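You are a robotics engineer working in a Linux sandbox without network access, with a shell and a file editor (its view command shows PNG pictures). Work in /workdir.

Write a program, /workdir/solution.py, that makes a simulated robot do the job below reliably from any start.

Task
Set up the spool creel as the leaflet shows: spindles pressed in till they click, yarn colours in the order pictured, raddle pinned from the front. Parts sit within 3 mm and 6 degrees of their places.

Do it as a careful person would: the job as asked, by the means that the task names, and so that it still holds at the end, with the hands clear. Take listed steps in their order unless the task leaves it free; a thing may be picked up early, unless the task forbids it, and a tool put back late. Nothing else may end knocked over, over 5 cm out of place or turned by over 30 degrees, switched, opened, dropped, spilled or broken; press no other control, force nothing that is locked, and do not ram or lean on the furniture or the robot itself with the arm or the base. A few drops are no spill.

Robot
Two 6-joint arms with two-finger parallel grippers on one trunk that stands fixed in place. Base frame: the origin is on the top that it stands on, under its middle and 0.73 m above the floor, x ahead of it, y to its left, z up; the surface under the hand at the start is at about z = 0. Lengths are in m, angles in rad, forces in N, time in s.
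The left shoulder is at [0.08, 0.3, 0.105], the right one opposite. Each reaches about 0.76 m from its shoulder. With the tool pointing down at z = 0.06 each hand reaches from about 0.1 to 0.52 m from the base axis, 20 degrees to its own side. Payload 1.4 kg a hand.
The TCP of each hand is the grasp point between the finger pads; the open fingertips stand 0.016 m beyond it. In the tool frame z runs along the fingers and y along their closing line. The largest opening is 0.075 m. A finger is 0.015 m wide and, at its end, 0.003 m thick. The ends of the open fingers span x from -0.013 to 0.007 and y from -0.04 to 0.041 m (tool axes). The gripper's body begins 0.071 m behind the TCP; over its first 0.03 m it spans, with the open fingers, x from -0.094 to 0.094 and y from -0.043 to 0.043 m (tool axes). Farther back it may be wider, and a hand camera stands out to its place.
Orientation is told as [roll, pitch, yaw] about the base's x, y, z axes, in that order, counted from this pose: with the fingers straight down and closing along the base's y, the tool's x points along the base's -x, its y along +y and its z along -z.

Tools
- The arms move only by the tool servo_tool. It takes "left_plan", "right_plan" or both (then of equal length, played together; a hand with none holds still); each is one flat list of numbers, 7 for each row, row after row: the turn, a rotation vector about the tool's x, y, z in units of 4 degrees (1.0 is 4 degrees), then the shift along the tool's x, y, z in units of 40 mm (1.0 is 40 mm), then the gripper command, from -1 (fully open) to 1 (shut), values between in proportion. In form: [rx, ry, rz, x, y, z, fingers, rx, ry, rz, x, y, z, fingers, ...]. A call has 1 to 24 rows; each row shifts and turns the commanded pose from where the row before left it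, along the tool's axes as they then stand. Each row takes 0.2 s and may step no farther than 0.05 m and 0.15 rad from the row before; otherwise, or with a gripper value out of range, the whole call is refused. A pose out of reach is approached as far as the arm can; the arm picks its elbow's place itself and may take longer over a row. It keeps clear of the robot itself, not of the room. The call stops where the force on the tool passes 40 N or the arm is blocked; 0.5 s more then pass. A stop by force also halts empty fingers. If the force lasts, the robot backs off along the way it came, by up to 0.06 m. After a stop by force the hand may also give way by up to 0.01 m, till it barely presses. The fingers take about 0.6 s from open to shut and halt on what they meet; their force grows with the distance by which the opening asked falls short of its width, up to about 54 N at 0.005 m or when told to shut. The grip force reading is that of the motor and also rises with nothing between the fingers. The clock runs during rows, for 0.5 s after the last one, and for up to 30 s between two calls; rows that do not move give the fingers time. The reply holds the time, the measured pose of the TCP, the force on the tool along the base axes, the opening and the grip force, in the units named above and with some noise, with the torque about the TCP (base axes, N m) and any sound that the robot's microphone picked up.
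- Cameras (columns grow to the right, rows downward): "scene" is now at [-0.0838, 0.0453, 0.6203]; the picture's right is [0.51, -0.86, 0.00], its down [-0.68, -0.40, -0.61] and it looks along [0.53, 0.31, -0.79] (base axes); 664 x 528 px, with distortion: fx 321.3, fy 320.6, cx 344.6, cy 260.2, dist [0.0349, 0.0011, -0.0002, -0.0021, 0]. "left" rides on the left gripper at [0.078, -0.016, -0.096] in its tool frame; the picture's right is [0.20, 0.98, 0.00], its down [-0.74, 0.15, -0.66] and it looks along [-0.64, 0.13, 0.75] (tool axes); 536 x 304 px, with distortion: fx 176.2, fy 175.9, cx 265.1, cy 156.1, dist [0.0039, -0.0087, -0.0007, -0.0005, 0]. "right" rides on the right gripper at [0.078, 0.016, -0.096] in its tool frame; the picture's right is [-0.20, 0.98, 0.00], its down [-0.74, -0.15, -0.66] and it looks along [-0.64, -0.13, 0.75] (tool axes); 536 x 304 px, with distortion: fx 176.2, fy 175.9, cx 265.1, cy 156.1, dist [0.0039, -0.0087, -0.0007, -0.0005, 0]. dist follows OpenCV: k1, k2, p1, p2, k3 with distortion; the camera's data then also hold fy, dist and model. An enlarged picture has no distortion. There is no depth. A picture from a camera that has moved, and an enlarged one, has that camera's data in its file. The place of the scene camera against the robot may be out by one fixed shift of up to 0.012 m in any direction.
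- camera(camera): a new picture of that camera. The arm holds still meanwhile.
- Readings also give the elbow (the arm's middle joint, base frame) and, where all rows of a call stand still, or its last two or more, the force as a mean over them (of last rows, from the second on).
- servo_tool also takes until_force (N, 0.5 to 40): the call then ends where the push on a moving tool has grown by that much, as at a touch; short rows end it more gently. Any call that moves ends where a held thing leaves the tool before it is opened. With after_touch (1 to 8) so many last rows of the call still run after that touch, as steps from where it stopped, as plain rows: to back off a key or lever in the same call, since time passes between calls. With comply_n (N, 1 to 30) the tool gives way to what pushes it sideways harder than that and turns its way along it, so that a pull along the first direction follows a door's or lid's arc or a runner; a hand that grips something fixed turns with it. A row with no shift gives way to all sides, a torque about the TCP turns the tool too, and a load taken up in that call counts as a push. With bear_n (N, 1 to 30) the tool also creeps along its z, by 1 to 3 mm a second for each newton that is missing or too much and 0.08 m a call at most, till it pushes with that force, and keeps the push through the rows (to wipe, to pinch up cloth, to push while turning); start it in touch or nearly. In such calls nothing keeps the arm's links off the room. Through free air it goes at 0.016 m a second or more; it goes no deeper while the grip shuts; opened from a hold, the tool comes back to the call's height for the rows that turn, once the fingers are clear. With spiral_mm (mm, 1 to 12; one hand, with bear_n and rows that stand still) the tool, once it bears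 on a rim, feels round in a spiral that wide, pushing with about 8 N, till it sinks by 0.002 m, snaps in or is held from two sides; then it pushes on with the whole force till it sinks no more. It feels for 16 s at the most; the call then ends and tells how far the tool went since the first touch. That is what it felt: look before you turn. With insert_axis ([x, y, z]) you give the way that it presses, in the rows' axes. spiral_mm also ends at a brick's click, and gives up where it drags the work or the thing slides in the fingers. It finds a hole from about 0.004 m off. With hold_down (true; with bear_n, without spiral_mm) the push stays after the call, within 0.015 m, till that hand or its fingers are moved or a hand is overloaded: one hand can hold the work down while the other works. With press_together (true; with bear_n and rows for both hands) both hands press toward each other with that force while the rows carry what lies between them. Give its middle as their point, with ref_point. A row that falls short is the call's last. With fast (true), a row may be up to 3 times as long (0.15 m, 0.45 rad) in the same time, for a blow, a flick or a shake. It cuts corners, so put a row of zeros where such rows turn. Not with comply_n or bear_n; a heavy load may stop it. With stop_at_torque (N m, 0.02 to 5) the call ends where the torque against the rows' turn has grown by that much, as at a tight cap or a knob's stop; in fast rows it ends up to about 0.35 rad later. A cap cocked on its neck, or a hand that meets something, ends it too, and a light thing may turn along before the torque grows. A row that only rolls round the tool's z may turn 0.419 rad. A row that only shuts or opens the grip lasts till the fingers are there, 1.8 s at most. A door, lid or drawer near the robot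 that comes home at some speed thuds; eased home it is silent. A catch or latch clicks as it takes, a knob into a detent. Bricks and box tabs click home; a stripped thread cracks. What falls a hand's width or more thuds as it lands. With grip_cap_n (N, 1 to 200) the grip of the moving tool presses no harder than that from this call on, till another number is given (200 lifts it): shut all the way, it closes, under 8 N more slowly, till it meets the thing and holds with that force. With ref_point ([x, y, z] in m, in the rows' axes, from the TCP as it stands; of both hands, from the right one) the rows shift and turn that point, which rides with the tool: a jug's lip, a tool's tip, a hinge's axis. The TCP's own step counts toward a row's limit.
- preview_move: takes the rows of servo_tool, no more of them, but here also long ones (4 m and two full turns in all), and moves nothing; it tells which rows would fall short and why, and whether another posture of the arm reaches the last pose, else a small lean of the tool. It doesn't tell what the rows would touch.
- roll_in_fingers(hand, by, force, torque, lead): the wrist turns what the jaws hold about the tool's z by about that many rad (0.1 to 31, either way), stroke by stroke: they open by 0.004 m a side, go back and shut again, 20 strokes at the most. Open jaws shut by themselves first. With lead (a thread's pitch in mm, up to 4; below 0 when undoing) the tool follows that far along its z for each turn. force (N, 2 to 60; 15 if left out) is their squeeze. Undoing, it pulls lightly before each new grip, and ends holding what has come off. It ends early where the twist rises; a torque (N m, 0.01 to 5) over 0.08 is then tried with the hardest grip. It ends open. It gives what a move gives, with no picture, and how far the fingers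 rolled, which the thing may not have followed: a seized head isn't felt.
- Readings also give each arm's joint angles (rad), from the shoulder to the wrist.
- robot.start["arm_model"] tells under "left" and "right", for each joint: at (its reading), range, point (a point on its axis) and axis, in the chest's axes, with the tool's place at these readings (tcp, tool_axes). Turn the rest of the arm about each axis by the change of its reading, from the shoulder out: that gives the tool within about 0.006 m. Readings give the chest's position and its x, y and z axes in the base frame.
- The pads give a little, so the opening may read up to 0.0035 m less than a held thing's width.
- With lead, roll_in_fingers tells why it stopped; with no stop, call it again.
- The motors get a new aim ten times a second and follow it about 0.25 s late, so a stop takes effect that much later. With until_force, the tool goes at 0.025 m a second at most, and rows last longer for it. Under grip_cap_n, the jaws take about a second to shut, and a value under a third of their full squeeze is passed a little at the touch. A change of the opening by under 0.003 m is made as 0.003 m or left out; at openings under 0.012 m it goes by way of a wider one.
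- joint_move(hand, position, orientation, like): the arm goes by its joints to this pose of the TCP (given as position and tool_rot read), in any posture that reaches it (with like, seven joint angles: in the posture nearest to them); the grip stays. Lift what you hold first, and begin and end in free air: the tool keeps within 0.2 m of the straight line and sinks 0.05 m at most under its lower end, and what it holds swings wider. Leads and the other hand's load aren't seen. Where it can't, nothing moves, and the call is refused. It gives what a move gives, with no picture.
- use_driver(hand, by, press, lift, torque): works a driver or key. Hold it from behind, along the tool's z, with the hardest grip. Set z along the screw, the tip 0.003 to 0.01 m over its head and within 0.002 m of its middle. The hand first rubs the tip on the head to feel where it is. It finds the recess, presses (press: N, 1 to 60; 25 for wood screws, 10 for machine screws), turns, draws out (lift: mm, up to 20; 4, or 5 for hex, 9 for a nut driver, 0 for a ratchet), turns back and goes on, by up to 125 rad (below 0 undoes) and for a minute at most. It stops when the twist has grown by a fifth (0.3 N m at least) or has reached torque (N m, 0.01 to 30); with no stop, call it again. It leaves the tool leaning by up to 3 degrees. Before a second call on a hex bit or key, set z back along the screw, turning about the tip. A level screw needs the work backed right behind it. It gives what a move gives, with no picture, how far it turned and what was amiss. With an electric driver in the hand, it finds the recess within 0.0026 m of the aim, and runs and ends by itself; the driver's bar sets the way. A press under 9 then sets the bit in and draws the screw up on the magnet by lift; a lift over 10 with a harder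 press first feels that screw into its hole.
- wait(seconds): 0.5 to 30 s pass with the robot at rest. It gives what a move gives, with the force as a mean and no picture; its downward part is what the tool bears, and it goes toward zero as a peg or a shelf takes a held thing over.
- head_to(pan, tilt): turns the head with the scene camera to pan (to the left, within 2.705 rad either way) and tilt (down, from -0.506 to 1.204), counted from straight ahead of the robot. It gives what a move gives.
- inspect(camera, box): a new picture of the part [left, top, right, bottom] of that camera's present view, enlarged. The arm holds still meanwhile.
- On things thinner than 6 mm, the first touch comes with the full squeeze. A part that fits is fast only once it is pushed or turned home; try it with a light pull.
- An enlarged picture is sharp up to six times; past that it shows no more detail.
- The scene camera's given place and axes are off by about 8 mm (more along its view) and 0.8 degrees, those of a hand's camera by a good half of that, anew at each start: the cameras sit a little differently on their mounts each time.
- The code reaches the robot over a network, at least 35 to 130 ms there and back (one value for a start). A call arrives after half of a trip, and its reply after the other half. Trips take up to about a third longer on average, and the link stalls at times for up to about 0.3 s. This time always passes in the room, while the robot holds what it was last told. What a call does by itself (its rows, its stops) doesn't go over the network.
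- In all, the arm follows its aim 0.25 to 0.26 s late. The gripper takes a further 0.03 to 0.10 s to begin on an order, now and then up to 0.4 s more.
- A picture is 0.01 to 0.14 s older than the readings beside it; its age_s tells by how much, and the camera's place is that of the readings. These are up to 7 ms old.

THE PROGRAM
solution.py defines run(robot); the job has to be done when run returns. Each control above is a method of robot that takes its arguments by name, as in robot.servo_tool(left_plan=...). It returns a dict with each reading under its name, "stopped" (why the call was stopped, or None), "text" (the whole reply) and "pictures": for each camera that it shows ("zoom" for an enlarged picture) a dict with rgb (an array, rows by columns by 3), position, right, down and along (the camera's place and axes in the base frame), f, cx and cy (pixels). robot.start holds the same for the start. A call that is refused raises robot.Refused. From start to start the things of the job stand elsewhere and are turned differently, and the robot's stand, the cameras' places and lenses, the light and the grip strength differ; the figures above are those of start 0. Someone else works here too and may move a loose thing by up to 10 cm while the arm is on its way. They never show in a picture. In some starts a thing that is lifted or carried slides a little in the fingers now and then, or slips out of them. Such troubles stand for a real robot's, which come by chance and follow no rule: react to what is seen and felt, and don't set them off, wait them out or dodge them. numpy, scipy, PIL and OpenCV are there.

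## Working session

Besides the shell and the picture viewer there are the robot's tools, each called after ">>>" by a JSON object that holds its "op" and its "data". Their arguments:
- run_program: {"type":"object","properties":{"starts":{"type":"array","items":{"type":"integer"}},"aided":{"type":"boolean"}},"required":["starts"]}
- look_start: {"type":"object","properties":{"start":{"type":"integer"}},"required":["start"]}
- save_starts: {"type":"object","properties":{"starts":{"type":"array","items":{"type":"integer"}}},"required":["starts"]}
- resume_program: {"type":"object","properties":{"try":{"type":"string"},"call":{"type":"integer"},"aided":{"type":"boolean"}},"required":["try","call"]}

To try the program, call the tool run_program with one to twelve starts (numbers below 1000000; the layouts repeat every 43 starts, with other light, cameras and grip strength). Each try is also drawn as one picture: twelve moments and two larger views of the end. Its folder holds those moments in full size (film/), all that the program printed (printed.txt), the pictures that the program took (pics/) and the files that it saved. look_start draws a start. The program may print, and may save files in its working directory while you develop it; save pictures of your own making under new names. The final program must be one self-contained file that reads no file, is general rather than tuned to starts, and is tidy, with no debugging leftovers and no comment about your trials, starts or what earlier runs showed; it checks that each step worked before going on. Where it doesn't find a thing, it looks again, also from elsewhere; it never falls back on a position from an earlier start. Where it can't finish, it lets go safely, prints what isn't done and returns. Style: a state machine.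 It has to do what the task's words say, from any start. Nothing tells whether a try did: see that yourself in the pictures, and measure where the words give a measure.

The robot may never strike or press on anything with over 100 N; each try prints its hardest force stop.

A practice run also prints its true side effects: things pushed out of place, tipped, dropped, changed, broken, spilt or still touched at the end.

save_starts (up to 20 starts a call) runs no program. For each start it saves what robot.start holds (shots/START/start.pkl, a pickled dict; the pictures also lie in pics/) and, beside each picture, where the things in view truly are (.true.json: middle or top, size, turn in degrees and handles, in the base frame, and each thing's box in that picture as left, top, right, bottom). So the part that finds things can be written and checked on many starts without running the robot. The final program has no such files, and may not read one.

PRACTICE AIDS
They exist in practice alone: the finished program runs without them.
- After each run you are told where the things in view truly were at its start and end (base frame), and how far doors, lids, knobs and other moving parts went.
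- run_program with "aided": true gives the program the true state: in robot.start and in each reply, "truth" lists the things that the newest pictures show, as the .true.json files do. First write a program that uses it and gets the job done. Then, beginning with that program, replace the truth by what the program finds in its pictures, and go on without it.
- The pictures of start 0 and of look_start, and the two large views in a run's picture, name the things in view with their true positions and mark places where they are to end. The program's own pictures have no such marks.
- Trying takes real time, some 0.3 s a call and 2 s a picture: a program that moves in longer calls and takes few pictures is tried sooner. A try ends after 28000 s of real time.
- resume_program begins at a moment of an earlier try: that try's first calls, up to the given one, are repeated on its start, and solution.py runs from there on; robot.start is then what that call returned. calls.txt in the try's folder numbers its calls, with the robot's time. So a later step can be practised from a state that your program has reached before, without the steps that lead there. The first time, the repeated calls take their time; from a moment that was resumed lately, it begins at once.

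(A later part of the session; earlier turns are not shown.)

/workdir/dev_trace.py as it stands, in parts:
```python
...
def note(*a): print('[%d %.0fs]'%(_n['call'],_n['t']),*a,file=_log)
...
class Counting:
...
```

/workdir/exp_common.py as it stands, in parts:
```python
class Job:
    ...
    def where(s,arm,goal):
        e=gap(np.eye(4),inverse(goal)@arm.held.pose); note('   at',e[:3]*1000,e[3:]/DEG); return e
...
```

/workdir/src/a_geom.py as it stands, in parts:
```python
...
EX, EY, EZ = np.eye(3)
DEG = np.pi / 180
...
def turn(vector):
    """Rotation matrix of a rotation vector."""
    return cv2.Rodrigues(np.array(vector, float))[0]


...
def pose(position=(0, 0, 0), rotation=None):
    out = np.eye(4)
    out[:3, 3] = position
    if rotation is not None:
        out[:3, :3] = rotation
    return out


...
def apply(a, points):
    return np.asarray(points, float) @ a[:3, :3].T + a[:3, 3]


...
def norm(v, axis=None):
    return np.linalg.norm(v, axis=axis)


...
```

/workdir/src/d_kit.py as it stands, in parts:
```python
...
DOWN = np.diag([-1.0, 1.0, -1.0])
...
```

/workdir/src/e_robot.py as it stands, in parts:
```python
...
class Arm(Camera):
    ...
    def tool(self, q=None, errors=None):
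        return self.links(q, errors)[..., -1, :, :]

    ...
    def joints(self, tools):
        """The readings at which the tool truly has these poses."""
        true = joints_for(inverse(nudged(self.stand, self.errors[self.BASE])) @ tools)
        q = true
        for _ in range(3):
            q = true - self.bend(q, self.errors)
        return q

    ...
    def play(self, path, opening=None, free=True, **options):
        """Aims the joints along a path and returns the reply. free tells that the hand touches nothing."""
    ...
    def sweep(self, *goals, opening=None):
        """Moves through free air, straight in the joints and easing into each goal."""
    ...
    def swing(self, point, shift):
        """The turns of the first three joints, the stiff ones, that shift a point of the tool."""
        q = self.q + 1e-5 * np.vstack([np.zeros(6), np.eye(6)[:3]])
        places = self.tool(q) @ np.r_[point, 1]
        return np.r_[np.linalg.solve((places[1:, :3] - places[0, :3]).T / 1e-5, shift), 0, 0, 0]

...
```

```bash
cd /workdir && cat src/e_robot.py src/f_plan.py
```

```text
# ----------------------------------------------------------------------------------------------
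# The robot: cameras and arms that learn how far they truly lie from their readings
# ----------------------------------------------------------------------------------------------

class Setback(Exception):
    """A step did not work out; the job looks again and tries anew."""


class Camera:
    """A camera whose true pose hangs on a vector of errors, kept by a Kalman filter."""

    def __init__(self, robot, name, spreads):
        self.robot, self.name = robot, name
        self.errors, self.covariance = np.zeros(len(spreads)), np.diag(np.square(spreads))
        picture = robot.start["pictures"][name]
        self.f, self.centre = picture["f"], np.array([picture["cx"], picture["cy"]])
        self.size = np.array(picture["rgb"].shape[1::-1])

    def eye(self, errors=None):
        raise NotImplementedError

    def slopes(self):
        here = self.eye()
        return np.array([gap(here, self.eye(self.errors + 1e-6 * e)) / 1e-6 for e in np.eye(len(self.errors))]).T

    def spread(self):
        slopes = self.slopes()
        return slopes @ self.covariance @ slopes.T

    def learn(self, step, covariance, slopes=None):
        """Takes in that the camera lies a step from where it was thought, known to that covariance."""
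        slopes = self.slopes() if slopes is None else slopes
        before = slopes @ self.covariance @ slopes.T
        gain = self.covariance @ slopes.T @ np.linalg.inv(before)
        self.errors = self.errors + gain @ step
        self.covariance = self.covariance - gain @ (before - covariance) @ gain.T

    def pixels(self, points):
        local = apply(inverse(self.eye()), points)
        return local[:, :2] / np.maximum(local[:, 2:], 0.02) * self.f + self.centre

    def picture(self, low=None, high=None):
        """An enlarged picture of the pixels from low to high, or of the whole view."""
        low, high = (np.zeros(2), self.size) if low is None else np.clip([low, high], 0, self.size)
        half = self.size / 2 * np.clip(np.max((high - low) / self.size), 1 / 6, 1)
        middle = np.clip((low + high) / 2, half, self.size - half)
        box = [int(round(v)) for v in (*(middle - half), *(middle + half))]
        view = View(self.robot.inspect(camera=self.name, box=box)["pictures"]["zoom"])
        view.eye = self.eye()
        return view

    def picture_of(self, points, border=0.05):
        pixels = self.pixels(points)
        return self.picture(pixels.min(0) - border * self.f, pixels.max(0) + border * self.f)


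class Head(Camera):
    def __init__(self, robot):
        super().__init__(robot, "scene", [0.008] * 3 + [0.8 * DEG] * 3)
        self.told = camera_pose(robot.start["pictures"]["scene"])
        self.pan, self.tilt = robot.start["head pan, tilt"]

    def eye(self, errors=None):
        return self.told @ nudged(np.eye(4), self.errors if errors is None else errors)

    def turn_to(self, pan, tilt):
        self.robot.head_to(pan=float(pan), tilt=float(tilt))
        self.told = camera_pose(self.robot.camera(camera="scene")["pictures"]["scene"])
        self.covariance = self.covariance + np.diag([0.006 ** 2] * 3 + [0.005 ** 2] * 3) * abs(pan - self.pan)
        self.pan, self.tilt = pan, tilt


class Arm(Camera):
    """An arm with its hand camera. Joint angles q are as read; poses are the true ones."""

    BASE, OFFSET, GAIN, SAG, PLAY, MOUNT = (slice(k, k + 6) for k in range(0, 36, 6))
    PLAY_SPREAD = np.array([0.004, 0.003, 0.003, 0.004, 0.005, 0.005])
    USUAL = np.array([0, 0.3, 0, 1.0, 0, 0])
    STICKING = np.array([0.0025, 0.005, 0.004, 0.015, 0.009, 0.011])

    def __init__(self, robot, side):
        super().__init__(robot, side, np.r_[0.008, 0.008, 0.003, 0.003, 0.003, 0.01, [0.04] * 6, [0.015] * 6,
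                                            1e-6, 0.02, 0.02, 0.02, 0.01, 1e-6, self.PLAY_SPREAD, [0.004] * 3, [0.007] * 3])
        self.sign = 1 if side == "left" else -1
        self.stand = pose((0.06, 0.3 * self.sign, 0))
        self.q = self.held = self.grip = None
        self.take(robot.start)
        self.aim, self.asked = self.q, min(self.opening, WIDEST)
        self.mount = inverse(self.stand @ self.read) @ camera_pose(robot.start["pictures"][side])
        self.balls = hand_balls(self.mount[:3, 3])

    def take(self, reply):
        """Keeps a reply's readings. The play in each joint is the less known the farther it has turned."""
        rotation = Rotation.from_euler("xyz", reply[self.name + "_tool_rot"]).as_matrix() @ DOWN
        self.read = inverse(self.stand) @ pose(reply[self.name + "_position"], rotation)
        self.opening, self.force = reply[self.name + "_opening"], np.array(reply[self.name + "_contact_force"])
        before, self.q = self.q, joints_for(self.read)
        if before is not None:
            kept = np.ones(len(self.errors))
            kept[self.PLAY] = np.exp(-np.abs(self.q - before) / 0.3 - 0.02)
            self.errors = self.errors * kept
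            self.covariance = self.covariance * np.outer(kept, kept)
            self.covariance[self.PLAY, self.PLAY] += np.diag((1 - kept[self.PLAY] ** 2) * self.PLAY_SPREAD ** 2)

    def bend(self, q, errors):
        """How far the joints truly are from the readings q."""
        pitches = np.cumsum(q[..., 1:4], -1)
        levers = np.stack([0.9 * np.sin(pitches[..., 0]), 0.6 * np.cos(pitches[..., 1] - 0.2), 0.2 * np.cos(pitches[..., 2])], -1)
        load = np.zeros(q.shape)
        load[..., 1:4] = np.cumsum(levers[..., ::-1], -1)[..., ::-1]
        load[..., 4] = np.sin(q[..., 4])
        return errors[self.OFFSET] + errors[self.PLAY] + errors[self.GAIN] * (q - self.USUAL) + errors[self.SAG] * load

    def links(self, q=None, errors=None):
        q, errors = self.q if q is None else q, self.errors if errors is None else errors
        return nudged(self.stand, errors[self.BASE]) @ link_poses(q + self.bend(q, errors))

    def tool(self, q=None, errors=None):
        return self.links(q, errors)[..., -1, :, :]

    def seat(self, errors=None):
        """The camera's pose in the tool's frame."""
        return nudged(self.mount, (self.errors if errors is None else errors)[self.MOUNT])

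    def eye(self, errors=None):
        return self.tool(errors=errors) @ self.seat(errors)

    def joints(self, tools):
        """The readings at which the tool truly has these poses."""
        true = joints_for(inverse(nudged(self.stand, self.errors[self.BASE])) @ tools)
        q = true
        for _ in range(3):
            q = true - self.bend(q, self.errors)
        return q

    def fit_fingers(self, view):
        """Finds how the camera sits on the hand from the fingers in its picture."""
        edges, seat = finger_edges(self.opening), self.seat()
        fit = Fit(lambda x: [(view, edges, inverse(nudged(seat, x)), ())], self.covariance[self.MOUNT, self.MOUNT]).run(30, 40)
        if fit.support[0] > 0.7:
            self.learn(fit.x, fit.covariance, np.eye(len(self.errors))[self.MOUNT])
        return fit.support[0] > 0.7

    def play(self, path, opening=None, free=True, **options):
        """Aims the joints along a path and returns the reply. free tells that the hand touches nothing."""
        self.asked = self.asked if opening is None else float(np.clip(opening, 0, WIDEST))
        if joint_room(np.array(path)).min() < -0.04:
            raise Setback("the hand can't reach that far")
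        for first in range(0, len(path), 24):
            rows, last = [], tool_pose(self.aim)
            for aim in tool_pose(path[first:first + 24]):
                step = inverse(last) @ aim
                spin = turn_vector(step[:3, :3])
                scale = min(1, 0.149 / max(norm(spin), 1e-9), 0.0495 / max(norm(step[:3, 3]), 1e-9))
                rows += [*(scale * spin / (4 * DEG)), *(scale * step[:3, 3] / 0.04), 1 - 2 * self.asked / WIDEST]
                last = last @ pose(scale * step[:3, 3], turn(scale * spin))
            reply = self.robot.servo_tool(**{self.name + "_plan": [float(v) for v in rows]}, **options)
            self.take(reply)
            self.aim = self.q if reply["stopped"] else joints_for(last)
            trace_call(self, path, options, reply)  #DEV
            if reply["stopped"]:
                break
        if free:
            self.aim = (self.aim + self.q + np.clip(self.aim - self.q, -self.STICKING, self.STICKING)) / 2
        else:
            self.covariance[self.PLAY, self.PLAY] += np.diag(self.PLAY_SPREAD ** 2)
        if self.held:
            self.held.pose = self.tool() @ self.grip
        return reply

    def led(self, path):
        """The aims at which the sticking joints follow a path."""
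        leads, lead = [], np.zeros(6)
        for move in np.diff(np.vstack([self.q, path]), axis=0):
            lead = np.clip(lead + 3 * move, -0.8 * self.STICKING, 0.8 * self.STICKING)
            leads.append(lead)
        return path + np.array(leads)

    def sweep(self, *goals, opening=None):
        """Moves through free air, straight in the joints and easing into each goal."""
        for goal in goals:
            fine = tool_pose(np.linspace(self.q, goal, 21))
            steps = np.array([gap(a, b) for a, b in itertools.pairwise(fine)])
            count = int(30 * max(norm(steps[:, :3], 1).max() / 0.044, norm(steps[:, 3:], 1).max() / 0.14)) + 2
            shares = np.minimum(np.arange(1, count + 3)[:, None] / count, 1)
            reply = self.play(self.led(self.q + (3 * shares ** 2 - 2 * shares ** 3) * (goal - self.q)), opening)
            if reply["stopped"] or norm(gap(self.read, tool_pose(goal))[:3]) > 0.025:
                raise Setback("the arm was stopped on its way")

    def slide(self, goal, stride=0.01, **options):
        """Moves the tool along a straight line to a pose."""
        start = self.tool()
        step = gap(start, goal)
        count = int(max(norm(step[:3]) / stride, norm(step[3:]) / (5 * stride))) + 1
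        shares = np.minimum(np.arange(1, count + 2) / count, 1)
        return self.play(self.led(self.joints(np.array([nudged(start, share * step) for share in shares]))), **options)

    def swing(self, point, shift):
        """The turns of the first three joints, the stiff ones, that shift a point of the tool."""
        q = self.q + 1e-5 * np.vstack([np.zeros(6), np.eye(6)[:3]])
        places = self.tool(q) @ np.r_[point, 1]
        return np.r_[np.linalg.solve((places[1:, :3] - places[0, :3]).T / 1e-5, shift), 0, 0, 0]

    def settle(self, goal, point=(0, 0, 0), within=0.0005, lean=0.015, calls=6):
        """Brings the tool to a pose, judged at one of its points; tells whether it got there."""
        for left in range(calls, -1, -1):
            tool = self.tool()
            miss, askew = apply(goal, point) - apply(tool, point), norm(gap(tool, goal)[3:])
            if not left or (norm(miss) < within and (askew < lean or left < calls / 2)):
                return norm(miss) < within
            if norm(miss) > 0.006 or (askew > lean and left > calls / 2):
                reply = self.slide(goal)
            else:
                reply = self.play(self.led([self.q + self.swing(point, miss)]))
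            if reply["stopped"]:
                raise Setback("the hand met something")

    def set_fingers(self, opening, **options):
        return self.play([self.aim] * 3, opening, **options)


# ----------------------------------------------------------------------------------------------
# Planning: how to hold a part, and ways that keep clear of everything
# ----------------------------------------------------------------------------------------------

FAR = 0.03
STANDOFF = 0.05
SLACK = 0.018
RELEASE = 0.008
MAST = Shape().rod((0, 0), 2, 0, 0.06, 0.06).rod((0, 0), 2, 0, 0.7, 0.032)
TUCKED = np.array([0, -0.25, 0.05, 1.3, 0, 0])

Place = collections.namedtuple("Place", "pose way seat")
Hold = collections.namedtuple("Hold", "arm grasp cost tool")


class Room:
    """Everything that an arm has to keep clear of."""

    def __init__(self, arms):
        self.arms, self.things, self.clutter = arms, [], None

    def clearance(self, arm, q, opening, load=None, skip=(), seats=()):
        """Least distance of the arm from anything, for each row of q. load is a kind and its grip.

        Things in skip are left out, and the load may touch its seats and the table that they are on.
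        """
        links = arm.links(q)
        sets = [(5, finger_balls(opening)), (5, arm.balls)]
        if load:
            sets.append((5, np.c_[apply(load[1], load[0].balls[:, :3]), load[0].balls[:, 3]]))
        sets += list(LINK_BALLS.items())
        points = np.concatenate([balls[:, :3] @ links[:, k, :3, :3].transpose(0, 2, 1) + links[:, k, None, :3, 3] for k, balls in sets], 1)
        radii = np.concatenate([balls[:, 3] for _, balls in sets])
        ends = np.cumsum([len(balls) for _, balls in sets])
        own = np.ones(len(radii), bool)
        own[ends[1]:ends[2]] = not load
        least = np.minimum(np.where(own | (not seats), points[..., 2] - radii, FAR).min(1), FAR)

        hand = ends[2 if load else 1]
        for k in (0, 1):
            local = (points[:, :hand] - links[:, k, None, :3, 3]) @ links[:, k, :3, :3]
            near = np.flatnonzero((norm(local[..., :2], -1) < 0.13).ravel())
            np.minimum.at(least, near // hand, LINKS[k].distance(local.reshape(-1, 3)[near]) - radii[near % hand])

        others = [(thing.kind.shape, thing.pose, thing in seats) for thing in self.things if thing not in skip]
        others += [(shape, link, False) for other in self.arms if other is not arm for shape, link in zip(LINKS, other.links())]
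        flat, count = points.reshape(-1, 3), len(radii)
        for shape, placed, seat in others + [(MAST, np.eye(4), False)]:
            corners = apply(placed, shape.corners())
            near = np.arange(len(flat))
            for axis in (1, 0, 2):
                values, reach = flat[near, axis], radii[near % count] + FAR
                near = near[(values > corners[:, axis].min() - reach) & (values < corners[:, axis].max() + reach)]
            near = near[own[near % count]] if seat else near
            if len(near):
                np.minimum.at(least, near // count, shape.distance(apply(inverse(placed), flat[near])) - radii[near % count])
        if self.clutter:
            least = np.minimum(least, (self.clutter.distance(flat).reshape(-1, count) - radii).min(1))
        return least

    def holds(self, arm, part, grasp, place, grip=None, opening=None):
        """Tool poses that hold the part at a place, one for each turn that looks alike, and their costs."""
        grip = inverse(grasp.tool) if grip is None else grip
        opening = grasp.width + RELEASE if opening is None else opening
        tools = place.pose @ part.kind.turns @ inverse(grip)
        backed = np.stack([tools @ pose(-EZ * STANDOFF * share) for share in (0, 0.3, 0.6, 1)], 1)
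        lifted = np.stack([tools + pose(place.way * share) - np.eye(4) for share in (0, 0.3, 0.6, 1)], 1)
        q = arm.joints(np.concatenate([backed, lifted], 1))
        room = joint_room(q).min(1)
        costs = np.full(len(tools), np.inf)
        good = (room > 0.04) & (np.nan_to_num(q[..., 2], nan=-9).min(1) > -1.05) & (np.abs(np.diff(q[:, :4], axis=1)).max((1, 2)) < 0.5)
        if good.any():
            empty = self.clearance(arm, q[good, :4].reshape(-1, 6), opening, skip=[part])
            laden = self.clearance(arm, q[good, 4:].reshape(-1, 6), grasp.width, (part.kind, grip), [part], place.seat)
            clear = np.minimum(empty, laden).reshape(-1, 4).min(1)
            at = q[good, 0]
            costs[good] = np.where(clear > 0.0015, 0.012 / (clear.clip(0) + 0.001), np.inf) + 0.06 / room[good].clip(0, 0.3) \
                + 0.15 * at[:, 5] ** 2 + 0.4 * at[:, 4] ** 2 + 0.5 * np.minimum(at[:, 2] + 0.3, 0) ** 2
        return tools, costs

    def options(self, part, place, picking):
        """The best hold of the part at a place, for each arm and grasp."""
        found = []
        for arm, grasp in itertools.product(self.arms, part.kind.grasps):
            tools, costs = self.holds(arm, part, grasp, place, opening=grasp.width + SLACK if picking else None)
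            found.append(Hold(arm, grasp, costs.min(), tools[costs.argmin()]))
        return found

    def viewpoints(self, arm, target, distance):
        """Joint angles at which the hand's camera has a point in plain view, the handiest first."""
        seat = arm.seat()
        ahead = seat[:3, 3] + distance * unit(np.array([-0.4, -0.3 * np.sign(seat[1, 3]), 1]))
        outward = np.arctan2(*(target - arm.stand[:3, 3])[1::-1])
        tools = np.array([pose(target, turn(EZ * (outward + yaw * DEG)) @ turn(-EY * tilt * DEG) @ DOWN) @ pose(-ahead)
                          for yaw in range(-120, 121, 20) for tilt in range(-45, 61, 15)])
        q = arm.joints(tools)
        q = q[joint_room(q) > 0.1]
        q = q[self.clearance(arm, q, arm.asked) > 0.015] if len(q) else q
        return q[np.argsort(0.3 * q[:, 5] ** 2 + q[:, 4] ** 2 + 0.1 / joint_room(q).clip(0, 0.4))]

    @staticmethod
    def raised(arm, q, height):
        """Joint angles with the tool so much higher, leaning outward as far as it needs to."""
        tool = shifted(arm.tool(q), EZ * height)
        across = np.array([np.sin(q[0]), -np.cos(q[0]), 0])
        found = arm.joints(np.array([nudged(tool, np.r_[0, 0, 0, across * lean]) for lean in np.arange(0, 1.2, 0.1)]))
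        return next((row for row in found if joint_room(row) > 0.04), q)

    def way(self, arm, goal, opening):
        """Joint angles to pass through so as to reach the goal, or None."""
        start, load = arm.q, arm.held and (arm.held.kind, arm.grip)
        skip = [arm.held] if arm.held else []
        ends = np.array([start, goal])
        end_room, end_at = self.clearance(arm, ends, opening, load, skip), arm.tool(ends)[:, :3, 3]
        lowest = np.vstack([apply(arm.grip, arm.held.kind.corners) if load else np.zeros((0, 3)), [EZ * FINGERTIP]])

        def heights(q):
            tools = arm.tool(q)
            return (lowest @ tools[:, 2, :3].T + tools[:, 2, 3]).min(0)

        def judge(vias):
            legs = list(itertools.pairwise([start, *vias, goal]))
            lengths = [np.abs((b - a) * (0.5, 0.5, 0.4, 0.25, 0.2, 0.15)).sum() for a, b in legs]
            q = np.vstack([np.linspace(a, b, int(length / 0.025) + 3) for (a, b), length in zip(legs, lengths)])
            away = arm.tool(q)[:, None, :3, 3] - end_at
            wanted = np.minimum(0.02, (end_room + 0.2 * norm(away, -1)).min(1) - 0.002)
            short = np.maximum(wanted - self.clearance(arm, q, opening, load, skip), 0)
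            low = np.minimum(0.1, (heights(ends) + norm(away[..., :2], -1)).min(1) - 0.01) - heights(q)
            return sum(lengths) + 0.1 * len(vias) + 8 * max(low.max(), 0) + 30 * short.sum() + 5 * short.any(), not short.any(), vias

        def tucked(q):
            return np.r_[q[0], TUCKED[1:]]

        ups = [[self.raised(arm, q, height) for height in (0.05, 0.1, 0.15)] for q in ends]
        choices = [[]] + [[q] for q in ups[0] + ups[1]] + [[a, b] for a in ups[0] for b in ups[1]]
        choices += [[ups[0][k], tucked(start), tucked(goal), ups[1][k]] for k in (0, 1)]
        choices += [[ups[0][1], tucked((start + goal) / 2), ups[1][1]]]
        judged = [judge([])]
        if not judged[0][1] or judged[0][0] > 0.3:
            judged += [judge(vias) for vias in choices[1:]]
        random = np.random.default_rng(len(self.things))
        for _ in range(250):
            judged.sort(key=lambda entry: entry[0])
            if judged[0][1]:
                return [*judged[0][2], goal]
            vias = np.array(judged[random.integers(min(4, len(judged)))][2] or [(start + goal) / 2])
            vias = vias + random.normal(0, random.choice((0.08, 0.25)), vias.shape) * (random.random((len(vias), 1)) < 0.6)
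            judged.append(judge(list(np.clip(vias, JOINT_LOW + 0.2, JOINT_HIGH - 0.05))))
        return None
```

```bash
cd /workdir && cat src/g_look.py exp_common.py exp5.py dev_trace.py stub.py build.sh
```

```text
# ----------------------------------------------------------------------------------------------
# Measuring things whose place is roughly known
# ----------------------------------------------------------------------------------------------

FIXTURES = (BOARD, RACK, HOLDER, BLOCK, RESTS)


def sliding(thing, shift, spin=0.0):
    """Spreads of a thing that may lie elsewhere on its level and be turned on it."""
    upright = thing.kind.round and abs(thing.pose[2, 2]) > 0.9
    return np.array([shift, shift, 0, 0, 0, 0 if upright else spin])


def wobbling(shift, lean):
    """Spreads of a thing that may be off in every way."""
    return np.array([shift] * 3 + [lean] * 3)


class Sight:
    """One picture, fitted to the camera's error, the loose things' poses and the grip of a held one.

    loose maps things to their spreads in the room's axes, gripped are those of the held part in
    the tool's axes, and marks are things whose poses are taken as known.
    """

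    def __init__(self, room, camera, views, loose=None, gripped=None, marks=None):
        self.camera, self.views, self.view, self.loose = camera, views, views[0], dict(loose or {})
        self.held = camera.held if gripped is not None else None
        self.marks = [t for t in room.things if t.kind in FIXTURES and t not in self.loose] if marks is None else marks
        self.eye = camera.eye()
        spreads = list(self.loose.values()) + ([gripped] if self.held else [])
        self.used = np.r_[np.ones(6), *spreads] > 0
        covariance = np.diag(np.r_[np.zeros(6), *spreads] ** 2)
        covariance[:6, :6] = camera.spread()
        self.covariance = covariance[self.used][:, self.used]

        back = inverse(self.eye)
        self.hiders = [(t, t.kind.shape, back @ t.pose, 0.0002) for t in room.things if self.shows(t.corners())]
        for arm in room.arms:
            if arm is camera:
                self.hiders.append((arm, gripper_shape(arm.opening), inverse(arm.seat()), 0.0005))
            else:
                self.hiders += [(arm, shape, back @ link, 0.004) for shape, link in zip(LINKS, arm.links())
                                if self.shows(apply(link, shape.corners()))]
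        self.things = list(self.loose) + ([self.held] if self.held else []) + [t for t in self.marks if self.shows(t.corners())]
        self.fit, self.support, self.count = None, {}, {}

    def shows(self, corners):
        local = apply(inverse(self.eye), corners)
        pixels = self.view.pixels(local)
        return local[:, 2].max() > 0 and (pixels.max(0) > -20).all() and (pixels.min(0) < self.view.size + 20).all()

    def state(self, x):
        """The camera's pose, the loose things' poses and the grip at the parameters x."""
        steps = np.zeros(len(self.used))
        steps[self.used] = x
        steps = steps.reshape(-1, 6)
        poses = {t: nudged(t.pose @ pose(t.kind.middle), step) @ pose(-t.kind.middle) for t, step in zip(self.loose, steps[1:])}
        grip = self.held and nudged(pose(PAD), steps[-1]) @ pose(-PAD) @ self.camera.grip
        return nudged(self.eye, steps[0]), poses, grip

    def scene(self, x):
        eye, poses, grip = self.state(x)
        placed = {t: inverse(eye) @ poses.get(t, t.pose) for t in self.things}
        if self.held:
            placed[self.held] = inverse(self.camera.seat()) @ grip
        return [(view, t.kind.shape, placed[t], [(shape, placed.get(owner, at), grow) for owner, shape, at, grow in self.hiders if owner is not t])
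                for view in self.shown for t in self.things]

    def run(self):
        self.shown, spread = self.views[:1], 0.0
        for x in np.linalg.cholesky(self.covariance).T:
            moves = [self.view.pixels(apply(a[2], t.kind.middle)) - self.view.pixels(apply(b[2], t.kind.middle))
                     for t, a, b in zip(self.things, self.scene(0.01 * x), self.scene(0 * x))]
            spread = spread + (norm(np.array(moves), 1) / 0.01) ** 2
        reach = np.clip(2.5 * np.sqrt(np.min(spread) if not self.loose and not self.held else np.max(spread[:len(self.loose) + bool(self.held)])), 8, 70)
        self.fit = Fit(self.scene, self.covariance).run(int(reach), 12 if reach < 20 else 40)
        self.support, self.count = dict(zip(self.things, self.fit.support)), dict(zip(self.things, self.fit.counts))
        if len(self.views) > 1:
            self.shown = self.views
            self.fit = Fit(self.scene, self.covariance, self.fit.x).run(8, 0)
        trace_sight(self, reach)  #DEV
        return self

    def sees(self, thing, least=0.55):
        return self.count.get(thing, 0) >= 12 and self.support[thing] >= least

    def keep(self):
        """Takes over what the fit has found."""
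        eye, poses, grip = self.state(self.fit.x)
        self.camera.learn(self.fit.x[:6], self.fit.covariance[:6, :6])
        for view in self.views:
            view.eye = eye
        for thing, placed in poses.items():
            thing.pose = placed
        if self.held:
            self.camera.grip = grip
        if getattr(self.camera, "held", None):
            self.camera.held.pose = self.camera.tool() @ self.camera.grip
class Job:
    def __init__(s,robot):
        s.robot=robot; s.arms=[Arm(robot,'left'),Arm(robot,'right')]; s.room=Room(s.arms); s.head=Head(robot)
        s.B,s.room.things=true_things(START); s.board=s.of(BOARD)[0]
        leaf=Kind('leaflet',Shape().box((0,-.21,0),(0.05,.21,.27)))
        s.room.things.append(Thing(leaf,s.B@pose((0.205,-0.02,0),turn(EY*19*DEG))))
        s.fix=[t for t in s.room.things if t.kind in FIXTURES]
    def of(s,k): return [t for t in s.room.things if t.kind is k]
    def travel(s,arm,q,opening=None):
        t=time.time(); w=s.room.way(arm,q,arm.asked if opening is None else opening)
        note('way',None if w is None else len(w),'%.1fs'%(time.time()-t))
        if w is None: raise Setback('no way')
        arm.sweep(*w,opening=opening)
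    def park(s,arm): s.travel(arm,np.r_[arm.sign*2.3,0.2,0,1.1,0,0])
    def calibrate(s,arm):
        c=apply(s.B,(0,-0.08,0))-arm.stand[:3,3]; az=np.arctan2(c[1],c[0]); far=norm(c)
        for k,(da,q1,q2,q3,q4,q5) in enumerate([(0,-0.1,0.05,1.2,0,0),(0.2,0.25,-0.2,0.9,-0.4,0.7),(-0.2,0.0,0.1,0.9,0.4,-0.7)]):
            q=np.array([az+da,q1+0.2*(far>0.5),q2,q3-0.4*(far>0.5),q4,q5]); s.travel(arm,q)
            if k==0: note('fingers',arm.fit_fingers(arm.picture(np.array([130,90]),np.array([400,243]))),arm.errors[arm.MOUNT]*1000)
            v=arm.picture_of(s.board.corners(),0.15)
            g=Sight(s.room,arm,[v]).run()
            if g.sees(s.board): g.keep()
    def look(s,arm,points,loose=None,gripped=None,marks=None,border=0.05,close=None):
        g=Sight(s.room,arm,[arm.picture_of(points,border)]+([] if close is None else [arm.picture_of(close,0.03)]),loose,gripped,marks).run()
        ok=all(g.sees(t) for t in g.things[:len(g.loose)+bool(g.held)])
        if ok: g.keep()
        else: note('NOT SEEN')
        return ok
    def choose(s,part,src,dst,side=None,test=None):
        A=s.room.options(part,src,True); Bq=s.room.options(part,dst,False)
        c=[a.cost+b.cost+a.grasp.cost+(0 if side in(None,a.arm.name) and (test is None or test(a.grasp)) else 100) for a,b in zip(A,Bq)]; k=int(np.argmin(c))
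        g=A[k].grasp; note('choose',part.name,A[k].arm.name,'tilt',round(tilt_of(g)),apply(g.tool,PAD)*1000,g.width,A[k].cost,Bq[k].cost)
        return A[k],Bq[k]
    def pick(s,part,hold,src,spread=None):
        arm=hold.arm; rel=inverse(part.pose)@hold.tool
        s.travel(arm,arm.joints(hold.tool@pose(-EZ*STANDOFF)),hold.grasp.width+SLACK)
        for back in (0.015,0):
            s.look(arm,part.corners(),{part:sliding(part,0.002,0.05) if spread is None else spread},border=0.12)
            arm.settle(part.pose@rel@pose(-EZ*back),within=0.001 if back else 0.0006)
        s.look(arm,part.corners(),{part:sliding(part,0.001,0.02) if spread is None else spread},border=0.12)
        arm.settle(part.pose@rel,within=0.0006)
        note('pre-close',gap(arm.tool(),part.pose@rel)*1000)
        arm.set_fingers(0,free=False,grip_cap_n=part.kind.squeeze)
        arm.held,arm.grip=part,inverse(rel)
        arm.slide(shifted(arm.tool(),src.way))
        s.look(arm,part.corners(),None,np.array([.002,.0005,.002,.01,.04,.01]))
        note('grip off',gap(inverse(rel),arm.grip)*1000)
    def align(s,arm,goal,height,marks,loose=None,tol=0.0004,n=3,aims=None):
        part=arm.held
        for k in range(n):
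            want=goal@pose(EZ*height)
            arm.settle(want@inverse(arm.grip),arm.grip[:3,3],within=tol)
            pts=np.vstack([part.corners() if aims is None else apply(part.pose,aims),goal[:3,3]])
            s.look(arm,pts,loose,np.array([.001,.0003,.001,.005,.015,.005]),marks,0.1)
            e=gap(np.eye(4),inverse(want)@part.pose)
            note('align h',height,'off',e[:3]*1000,e[3:]/DEG)
            if norm(e[:2])<1.5*tol: break
    def goal_of(s,hold): return hold.tool@inverse(hold.grasp.tool)
    def where(s,arm,goal):
        e=gap(np.eye(4),inverse(goal)@arm.held.pose); note('   at',e[:3]*1000,e[3:]/DEG); return e
    def release(s,arm,hold):
        arm.set_fingers(hold.grasp.width+RELEASE); arm.held=None
        arm.slide(arm.tool()@pose(-EZ*STANDOFF))
def tilt_of(g): return np.degrees(np.arctan2(-g.tool[2,0],-g.tool[2,2]))

def press(arm,down,force,spiral=None,rows=3,**kw):
    ax=arm.tool()[:3,:3].T@down
    if spiral: kw['spiral_mm']=spiral
    return arm.play(np.array([arm.q]*rows),bear_n=force,insert_axis=[float(v) for v in ax],**kw)
def shake(arm,goal,n=14):
    q=arm.joints(goal)
    return arm.play(np.array([q+np.array([.003,.004,-.004,.018,.014,.014])*(1-0.75*k/n)*[1,-1][k%2] for k in range(n)]+[q]))
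def stir(L,tip,depth,radius,n=16,turns=2.5):
    k=np.arange(1,n+1)/n; r=radius*np.sin(np.pi*k)**0.7; a=2*np.pi*turns*k
    return L.play(L.led(np.array([L.q+L.swing(tip,np.array([r[i]*np.cos(a[i]),r[i]*np.sin(a[i]),-depth*k[i]])) for i in range(n)])),free=False)
def run(robot):
    j=Job(Counting(robot))
    for a in j.arms: a.sweep(np.array([0,-0.1,0.03,1.2,0,0]))
    L,R=j.arms; rng=np.random.default_rng(1)
    j.park(R); j.calibrate(L); G=np.array([.001,.0003,.001,.005,.015,.005])
    for k,(p,h) in enumerate(list(zip(j.of(SPINDLE),HOLES))[:3]):
        src=Place(p.pose,EZ*0.027,j.fix); dst=Place(j.B@flat_pose(*h,0,0.01),EZ*0.03,j.fix)
        a,b=j.choose(p,src,dst,'left',lambda g: abs(tilt_of(g)-[15,30,45][k])<1)
        j.pick(p,a,src); goal=j.goal_of(b)
        j.travel(L,L.joints(goal@pose(EZ*0.035)@inverse(L.grip)))
        j.align(L,goal,0.026,[j.board],n=1,tol=0.002)
        def est(): return gap(np.eye(4),inverse(goal)@p.pose)*np.r_[[1000]*3,[1/DEG]*3]
        def look():
            j.look(L,np.vstack([p.corners(),goal[:3,3]]),None,G,[j.board],0.15,apply(p.pose,[(x,y,z) for x in(-.012,.012) for y in(-.012,.012) for z in(-.004,.028)]))
            return est()
        for t in range(13):
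            off=unit(rng.normal(0,1,2))*0.0007*(t//3)*(t<12); c0=_n['call']; rad=[0,0.0012,0.0022][t%3]+0.0012*(t==12)
            ok=L.settle(goal@pose((*off,0.016))@inverse(L.grip),L.grip[:3,3],0.0008,calls=4); e0=est(); e=look()
            stir(L,L.grip[:3,3],e[2]/1000-0.0095,rad); e1=est(); f=look()
            note('want',off*1000,'seen',e[:3],'calls',_n['call']-c0,'rad',rad*1000,'down',e1[:3],'seen',f[:5],'Fz',L.force[2],'IN' if f[2]<12 else 'OUT')
            if t<12: L.slide(shifted(L.tool(),EZ*(0.019-f[2]/1000)))
        if f[2]>12: return
        L.slide(shifted(L.tool(),-EZ*f[2]/1000),0.004,free=False); note('deep',est(),look(),L.force); q0=L.aim
        for d in range(1,9):
            r=L.play([q0+L.swing(L.grip[:3,3],-EZ*0.0025*d)]*2,free=False); note('push',d,est()[:3],L.force)
            if 'snap' in r['text'] or r['stopped']: break
        L.play([q0]*2,free=False); note('back',est(),look(),L.force)
        j.release(L,b)
        j.look(L,p.corners(),{p:wobbling(0.002,0.02)},None,[j.board]); e=gap(goal,p.pose); note('final',e[:3]*1000,e[3:]/DEG)
import sys, os, time, pickle
np.set_printoptions(precision=2,suppress=True,linewidth=200)
_log=open('out.txt','w',buffering=1); _n={'pic':0,'call':0,'t':0}
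def note(*a): print('[%d %.0fs]'%(_n['call'],_n['t']),*a,file=_log)
def trace_call(arm,path,options,reply):
    _n['t']=reply['t']
    e=gap(tool_pose(path[-1]),arm.read)
    extra={k:v for k,v in reply.items() if not k.startswith(('left_','right_','chest','head')) and k not in('t','text','pictures','stopped') and 'allow' not in k and 'stops' not in k}
    if options or reply['stopped'] or extra or VERBOSE:
        note('  ',arm.name[0],len(path),'rows',{k:v for k,v in options.items() if k!='insert_axis'} or '','err',e[:3]*1000,((path[-1]-arm.q)*1000).round().astype(int),'F',arm.force,'w %.1f'%(arm.opening*1000),'g',reply[arm.name+'_grasp_force'],(reply['stopped'] or '')[:90].replace('stopped in row','').replace('; the commanded pose is',''),list(extra.values()) or '')
def trace_sight(s,reach):
    ims=[]
    for v in s.views:
        im=cv2.resize(v.rgb,None,fx=1.5,fy=1.5,interpolation=cv2.INTER_CUBIC); ims.append(im)
        for view,shape,P,h in s.scene(s.fit.x):
            if view is not v: continue
            pts,_=visible_edges(view,shape,P,h,600)
            for u in view.pixels(apply(P,pts)): cv2.circle(im,tuple((((u+.5)*1.5-.5)*16).astype(int).tolist()),12,(0,255,255),-1,cv2.LINE_AA,4)
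    im=np.hstack(ims); v=s.view
    _n['pic']+=1; cv2.putText(im,str(_n['pic']),(4,18),0,0.6,(255,0,255),2); cv2.imwrite('fit%03d.jpg'%_n['pic'],im[:,:,::-1],[1,85])
    x=np.zeros(len(s.used)); x[s.used]=s.fit.x; x=x.reshape(-1,6)*np.r_[[1000]*3,[1/DEG]*3]
    note('   pic',_n['pic'],s.camera.name[0],'f%d r%d'%(v.f,reach),' '.join('%s %.2f/%d'%(t.kind.name.split()[-1],s.support[t],s.count[t]) for t in s.things if s.count[t]),'|',' '.join(str(r.round(1)) for r in x))
class Counting:
    def __init__(s,r): s._r=r; s.start=r.start; s.Refused=r.Refused
    def __getattr__(s,k):
        f=getattr(s._r,k)
        def g(**kw):
            _n['call']+=1; return f(**kw)
        return g
VERBOSE=False
START=int(os.getcwd().split('start')[-1].split('_')[0]) if 'start' in os.getcwd() else 0
import json,pickle
def truth(s):
    T={}
    for c in ['scene','left','right']:
        for t in json.load(open(f'/workdir/shots/{s%43}/pics/000_{c}.true.json'))['things']: T[(t['name'],tuple(t['centre']))]=t
    return list(T.values())
def true_things(s):
    T=truth(s); s%=43
    pin=[t['centre'] for t in T if t['name']=='locking pin']
    bx=pin[0][0]+0.062; by=round((pin[0][1]+0.353-0.01)/0.05)*0.05+0.01 if len(pin)==2 or s!=99 else 0
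    B=flat_pose(bx,by)
    out=[Thing(k,B@flat_pose(x,y)) for k,x,y in [(BOARD,0,0),(RACK,.055,-.3),(RACK,.125,-.3),(HOLDER,-.065,-.2575),(BLOCK,-.0575,-.38),(RESTS,.15,0)]]
    out+=[Thing(SPINDLE,B@flat_pose(x,y,0,0.004)) for x in (.055,.125) for y in (-.23,-.3,-.37)]
    out+=[Thing(PIN,B@pose((-0.0368,y,0.028),turn(EY*-92*DEG))) for y in (-.353,-.407)]
    for t in T:
        c=np.array(t['centre'])
        if 'warp' in t['name']: out.append(Thing(SPOOL,flat_pose(c[0],c[1]),t['name'].split()[0]))
        if 'raddle' in t['name']: out.append(Thing(RADDLE,flat_pose(c[0],c[1],(t['yaw']+90)*DEG,c[2]-0.025)))
        if 'post' in t['name'] and t['tilt']==0: out.append(Thing(POST,flat_pose(c[0],c[1],(t['yaw']+90)*DEG)))
    return B,out
#!/bin/bash
# build.sh expN.py  -> dev solution with an experiment
cd /workdir
cat src/[a-g]_*.py dev_trace.py stub.py exp_common.py $1 > solution.py
python3 -m py_compile solution.py
```

View /workdir/start0/pics/000_scene.png

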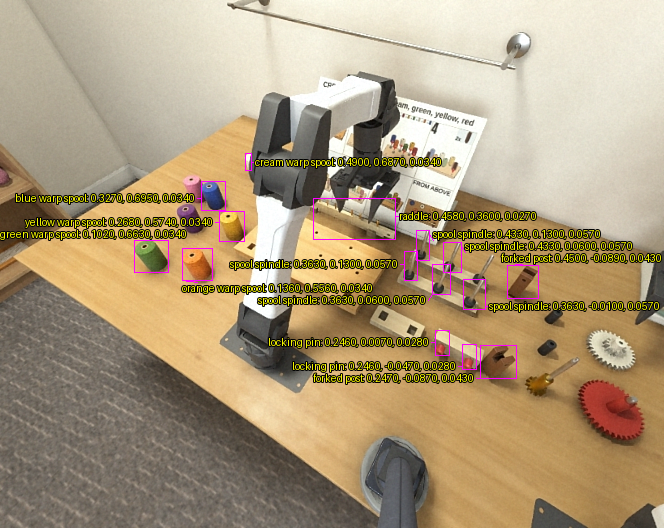

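```bash
cd /workdir; cat sh.py tools.py; ls runs; cat exp4.py; ls runs/026*/ | head; ls runs/010_start0
```

```text
import sys,glob,cv2,numpy as np
from tools import sheet
# sh.py RUN cols scale n1 n2 ...   (fit pictures)
d=sorted(glob.glob(f'/workdir/runs/{sys.argv[1]}*'))[-1] if sys.argv[1]!='-' else sorted(glob.glob('/workdir/runs/*'))[-1]
sheet([cv2.imread(f'{d}/fit{int(k):03d}.jpg')[:,:,::-1] for k in sys.argv[4:]],int(sys.argv[2]),'/workdir/view/a.png',float(sys.argv[3]))
import numpy as np, cv2, json, pickle, glob
from scipy.spatial.transform import Rotation as Rot
np.set_printoptions(precision=4,suppress=True,linewidth=170)
def load(path):
    d=json.load(open(path.replace('.png','.json'))); d['rgb']=cv2.imread(path)[:,:,::-1].copy()
    for k in ['position','right','down','along']: d[k]=np.array(d[k])
    return d
def Rm(d): return np.array([d['right'],d['down'],d['along']]).T
def ray(d,u,v): return Rm(d)@np.array([(u-d['cx'])/d['f'],(v-d['cy'])/d.get('fy',d['f']),1])
def onz(d,u,v,z):
    r=ray(d,u,v); return d['position']+r*(z-d['position'][2])/r[2]
def sheet(ims,cols,path,scale=1):
    h=max(i.shape[0] for i in ims); w=max(i.shape[1] for i in ims)
    rows=(len(ims)+cols-1)//cols; o=np.zeros((rows*h,cols*w,3),np.uint8)
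    for k,i in enumerate(ims): o[k//cols*h:k//cols*h+i.shape[0],k%cols*w:k%cols*w+i.shape[1]]=i
    if scale!=1: o=cv2.resize(o,None,fx=scale,fy=scale,interpolation=cv2.INTER_AREA if scale<1 else cv2.INTER_CUBIC)
    cv2.imwrite(path,o[:,:,::-1])
def plot(series,title='',size=(330,260),tick=10):
    im=np.full((size[1],size[0],3),255,np.uint8); P=np.vstack([np.c_[x,y] for x,y in series if len(x)]); lo,hi=P.min(0)-1,P.max(0)+1
    f=lambda p:(int((p[0]-lo[0])/(hi[0]-lo[0])*(size[0]-1)),int((hi[1]-p[1])/(hi[1]-lo[1])*(size[1]-1)))
    for a in (0,1):
        for v in np.arange(np.ceil(lo[a]/tick)*tick,hi[a],tick):
            p,q=lo.copy(),hi.copy(); p[a]=q[a]=v; cv2.line(im,f(p),f(q),(120,120,120) if v==0 else (220,220,220))
    for (x,y),c in zip(series,[(0,0,255),(255,0,0),(0,160,0),(0,0,0)]):
        for p in zip(x,y): cv2.circle(im,f(p),2,c,-1)
    cv2.putText(im,str(title),(4,14),0,0.5,(0,0,0)); cv2.rectangle(im,(0,0),(size[0]-1,size[1]-1),(0,0,0)); return im
002_start1
005_start0
006_start0
007_start0
008_start0
009_start15
009_start25
009_start35
010_start0
010_start13
010_start2
010_start36
010_start39
010_start40
010_start5
010_start9
011_start35
011_start78
012_start0
013_start0
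014_start0
015_start0
016_start0
017_start0
017_start22
018_start0
019_start0
020_start0
021_start0
022_start0
023_start0
024_start0
025_start0
026_start0
027_start0
def run(robot):
    j=Job(Counting(robot)); L,R=j.arms
    L.sweep(np.array([0,-0.1,0.03,1.2,0,0]))
    q0=np.array([0,0.2,0.2,0.9,0,0]); L.sweep(q0)
    def go(rows,**kw):
        L.take(robot.servo_tool(left_plan=[float(v) for r in rows for v in (*r,-1)],**kw)); return np.r_[L.read[:3,3],L.q]*1000
    for name,row,n,kw in [('shift',[0,0,0,0,.0015,0],1,{}),('shift',[0,0,0,0,.0015,0],8,{}),('shiftx',[0,0,0,.0015,0,0],1,{}),('rot',[0,.003,0,0,0,0],1,{}),('rot',[0,.003,0,0,0,0],8,{}),('rotz',[0,0,.003,0,0,0],1,{}),
             ('until',[0,0,0,0,.0015,0],1,dict(until_force=39)),('fast',[0,0,0,0,.0015,0],1,dict(fast=True)),('comply',[0,0,0,0,.0015,0],1,dict(comply_n=30)),('big',[0,0,0,0,.02,0],2,{}),('bigrot',[0,.05,0,0,0,0],2,{})]:
        P=[]
        for k in range(24):
            P.append(go([np.array(row)*(-1)**(k*n+i) for i in range(n)],**kw))
        P=np.array(P)[3:]; note(name,n,'std',P.std(0),'diff',np.diff(P,axis=0).std(0)[:3])
calls.txt
film
film.png
fit001.jpg
fit002.jpg
fit003.jpg
fit004.jpg
fit005.jpg
fit006.jpg
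fit007.jpg
calls.txt
film
film.png
log.pkl
out.txt
pics
printed.txt
solution.py
```

```bash
cd /workdir && cat > exp7.py <<'EOF'
def run(robot):
    j=Job(Counting(robot)); L,R=j.arms; rng=np.random.default_rng(0); log=[]
    L.sweep(np.array([0,-0.1,0.03,1.2,0,0]))
    tip=np.array([0,0,0.06])
    for tilt,xy in [(15,(0.36,0.45)),(40,(0.31,0.25))]:
        az=np.arctan2(xy[1]-.3,xy[0]-.06)
        G=pose((*xy,0.11),turn(EZ*az)@turn(-EY*tilt*DEG)@DOWN)
        L.sweep(L.joints(G))
        for name,kw,rows in [('plain',{},1),('comply',dict(comply_n=30),1),('plain2',{},2)]:
            edge=np.array([L.STICKING,-L.STICKING])*0.7; out=[]
            for t in range(12):
                goal=apply(G,tip)+rng.normal(0,0.0012,3); res=[]
                for c in range(3):
                    d=L.swing(tip,goal-apply(L.tool(),tip)); q0=L.q; side=(d<0)*1; J=np.arange(6)
                    act=np.abs(d)>0.0003
                    aim=np.where(act,q0+d+edge[side,J],L.aim); a0=L.aim
                    L.play([aim]+[aim]*(rows-1),free=False,**kw)
                    log.append((tilt,name,q0,a0,aim,d,L.q))
                    e=L.aim-L.q
                    edge[side[act],J[act]]=e[act]
                    res.append(norm(goal-apply(L.tool(),tip))*1000)
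                out.append(res)
            out=np.array(out); note(tilt,name,'rms',np.sqrt((out**2).mean(0)),'med',np.median(out,0),'edge',edge[:,:3].ravel()*1000)
    pickle.dump(log,open('log.pkl','wb'))
EOF
./build.sh exp7.py
```

```text
(no output)
```

>>> {"op": "run_program", "data": {"starts": [0]}}

```text
start 0: the program ran to its end; ended at 186 s after 219 calls; force stops 0; side effects: none; picture: runs/028_start0/film.png
truly, at the start (base frame, m): blue warp spool middle [0.327, 0.695, 0.034], turned -92.0 degrees; orange warp spool middle [0.136, 0.556, 0.034], turned -98.0 degrees; cream warp spool middle [0.49, 0.687, 0.034], turned -93.0 degrees; green warp spool middle [0.102, 0.663, 0.034], turned 119.0 degrees; yellow warp spool middle [0.268, 0.574, 0.034], turned -91.0 degrees; red warp spool middle [0.506, 0.609, 0.034], turned 124.0 degrees; forked post middle [0.45, -0.089, 0.043], turned 79.0 degrees; forked post middle [0.247, -0.087, 0.043], turned 136.0 degrees; raddle middle [0.458, 0.36, 0.027], turned -90.0 degrees; locking pin middle [0.246, 0.007, 0.028], turned -90.0 degrees; locking pin middle [0.246, -0.047, 0.028], turned -90.0 degrees; spool spindle middle [0.363, 0.13, 0.057], turned -90.0 degrees; spool spindle middle [0.363, 0.06, 0.057], turned -90.0 degrees; spool spindle middle [0.363, -0.01, 0.057], turned -90.0 degrees; spool spindle middle [0.433, 0.13, 0.057], turned -90.0 degrees; spool spindle middle [0.433, 0.06, 0.057], turned -90.0 degrees
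truly, at the end (base frame, m): blue warp spool middle [0.327, 0.695, 0.034], turned -92.0 degrees; orange warp spool middle [0.136, 0.556, 0.034], turned -98.0 degrees; cream warp spool middle [0.49, 0.687, 0.034], turned -93.0 degrees; yellow warp spool middle [0.268, 0.574, 0.034], turned -91.0 degrees; red warp spool middle [0.506, 0.609, 0.034], turned 124.0 degrees; forked post middle [0.45, -0.089, 0.043], turned 79.0 degrees; forked post middle [0.247, -0.087, 0.043], turned 136.0 degrees; raddle middle [0.458, 0.36, 0.027], turned -90.0 degrees; locking pin middle [0.246, 0.007, 0.028], turned -90.0 degrees; locking pin middle [0.246, -0.047, 0.028], turned -90.0 degrees; spool spindle middle [0.363, 0.13, 0.057], turned -90.0 degrees; spool spindle middle [0.363, 0.06, 0.057], turned -90.0 degrees; spool spindle middle [0.363, -0.01, 0.057], turned -90.0 degrees; spool spindle middle [0.433, 0.13, 0.057], turned -90.0 degrees; spool spindle middle [0.433, 0.06, 0.057], turned -90.0 degrees; spool spindle middle [0.433, -0.01, 0.057], turned -90.0 degrees
```

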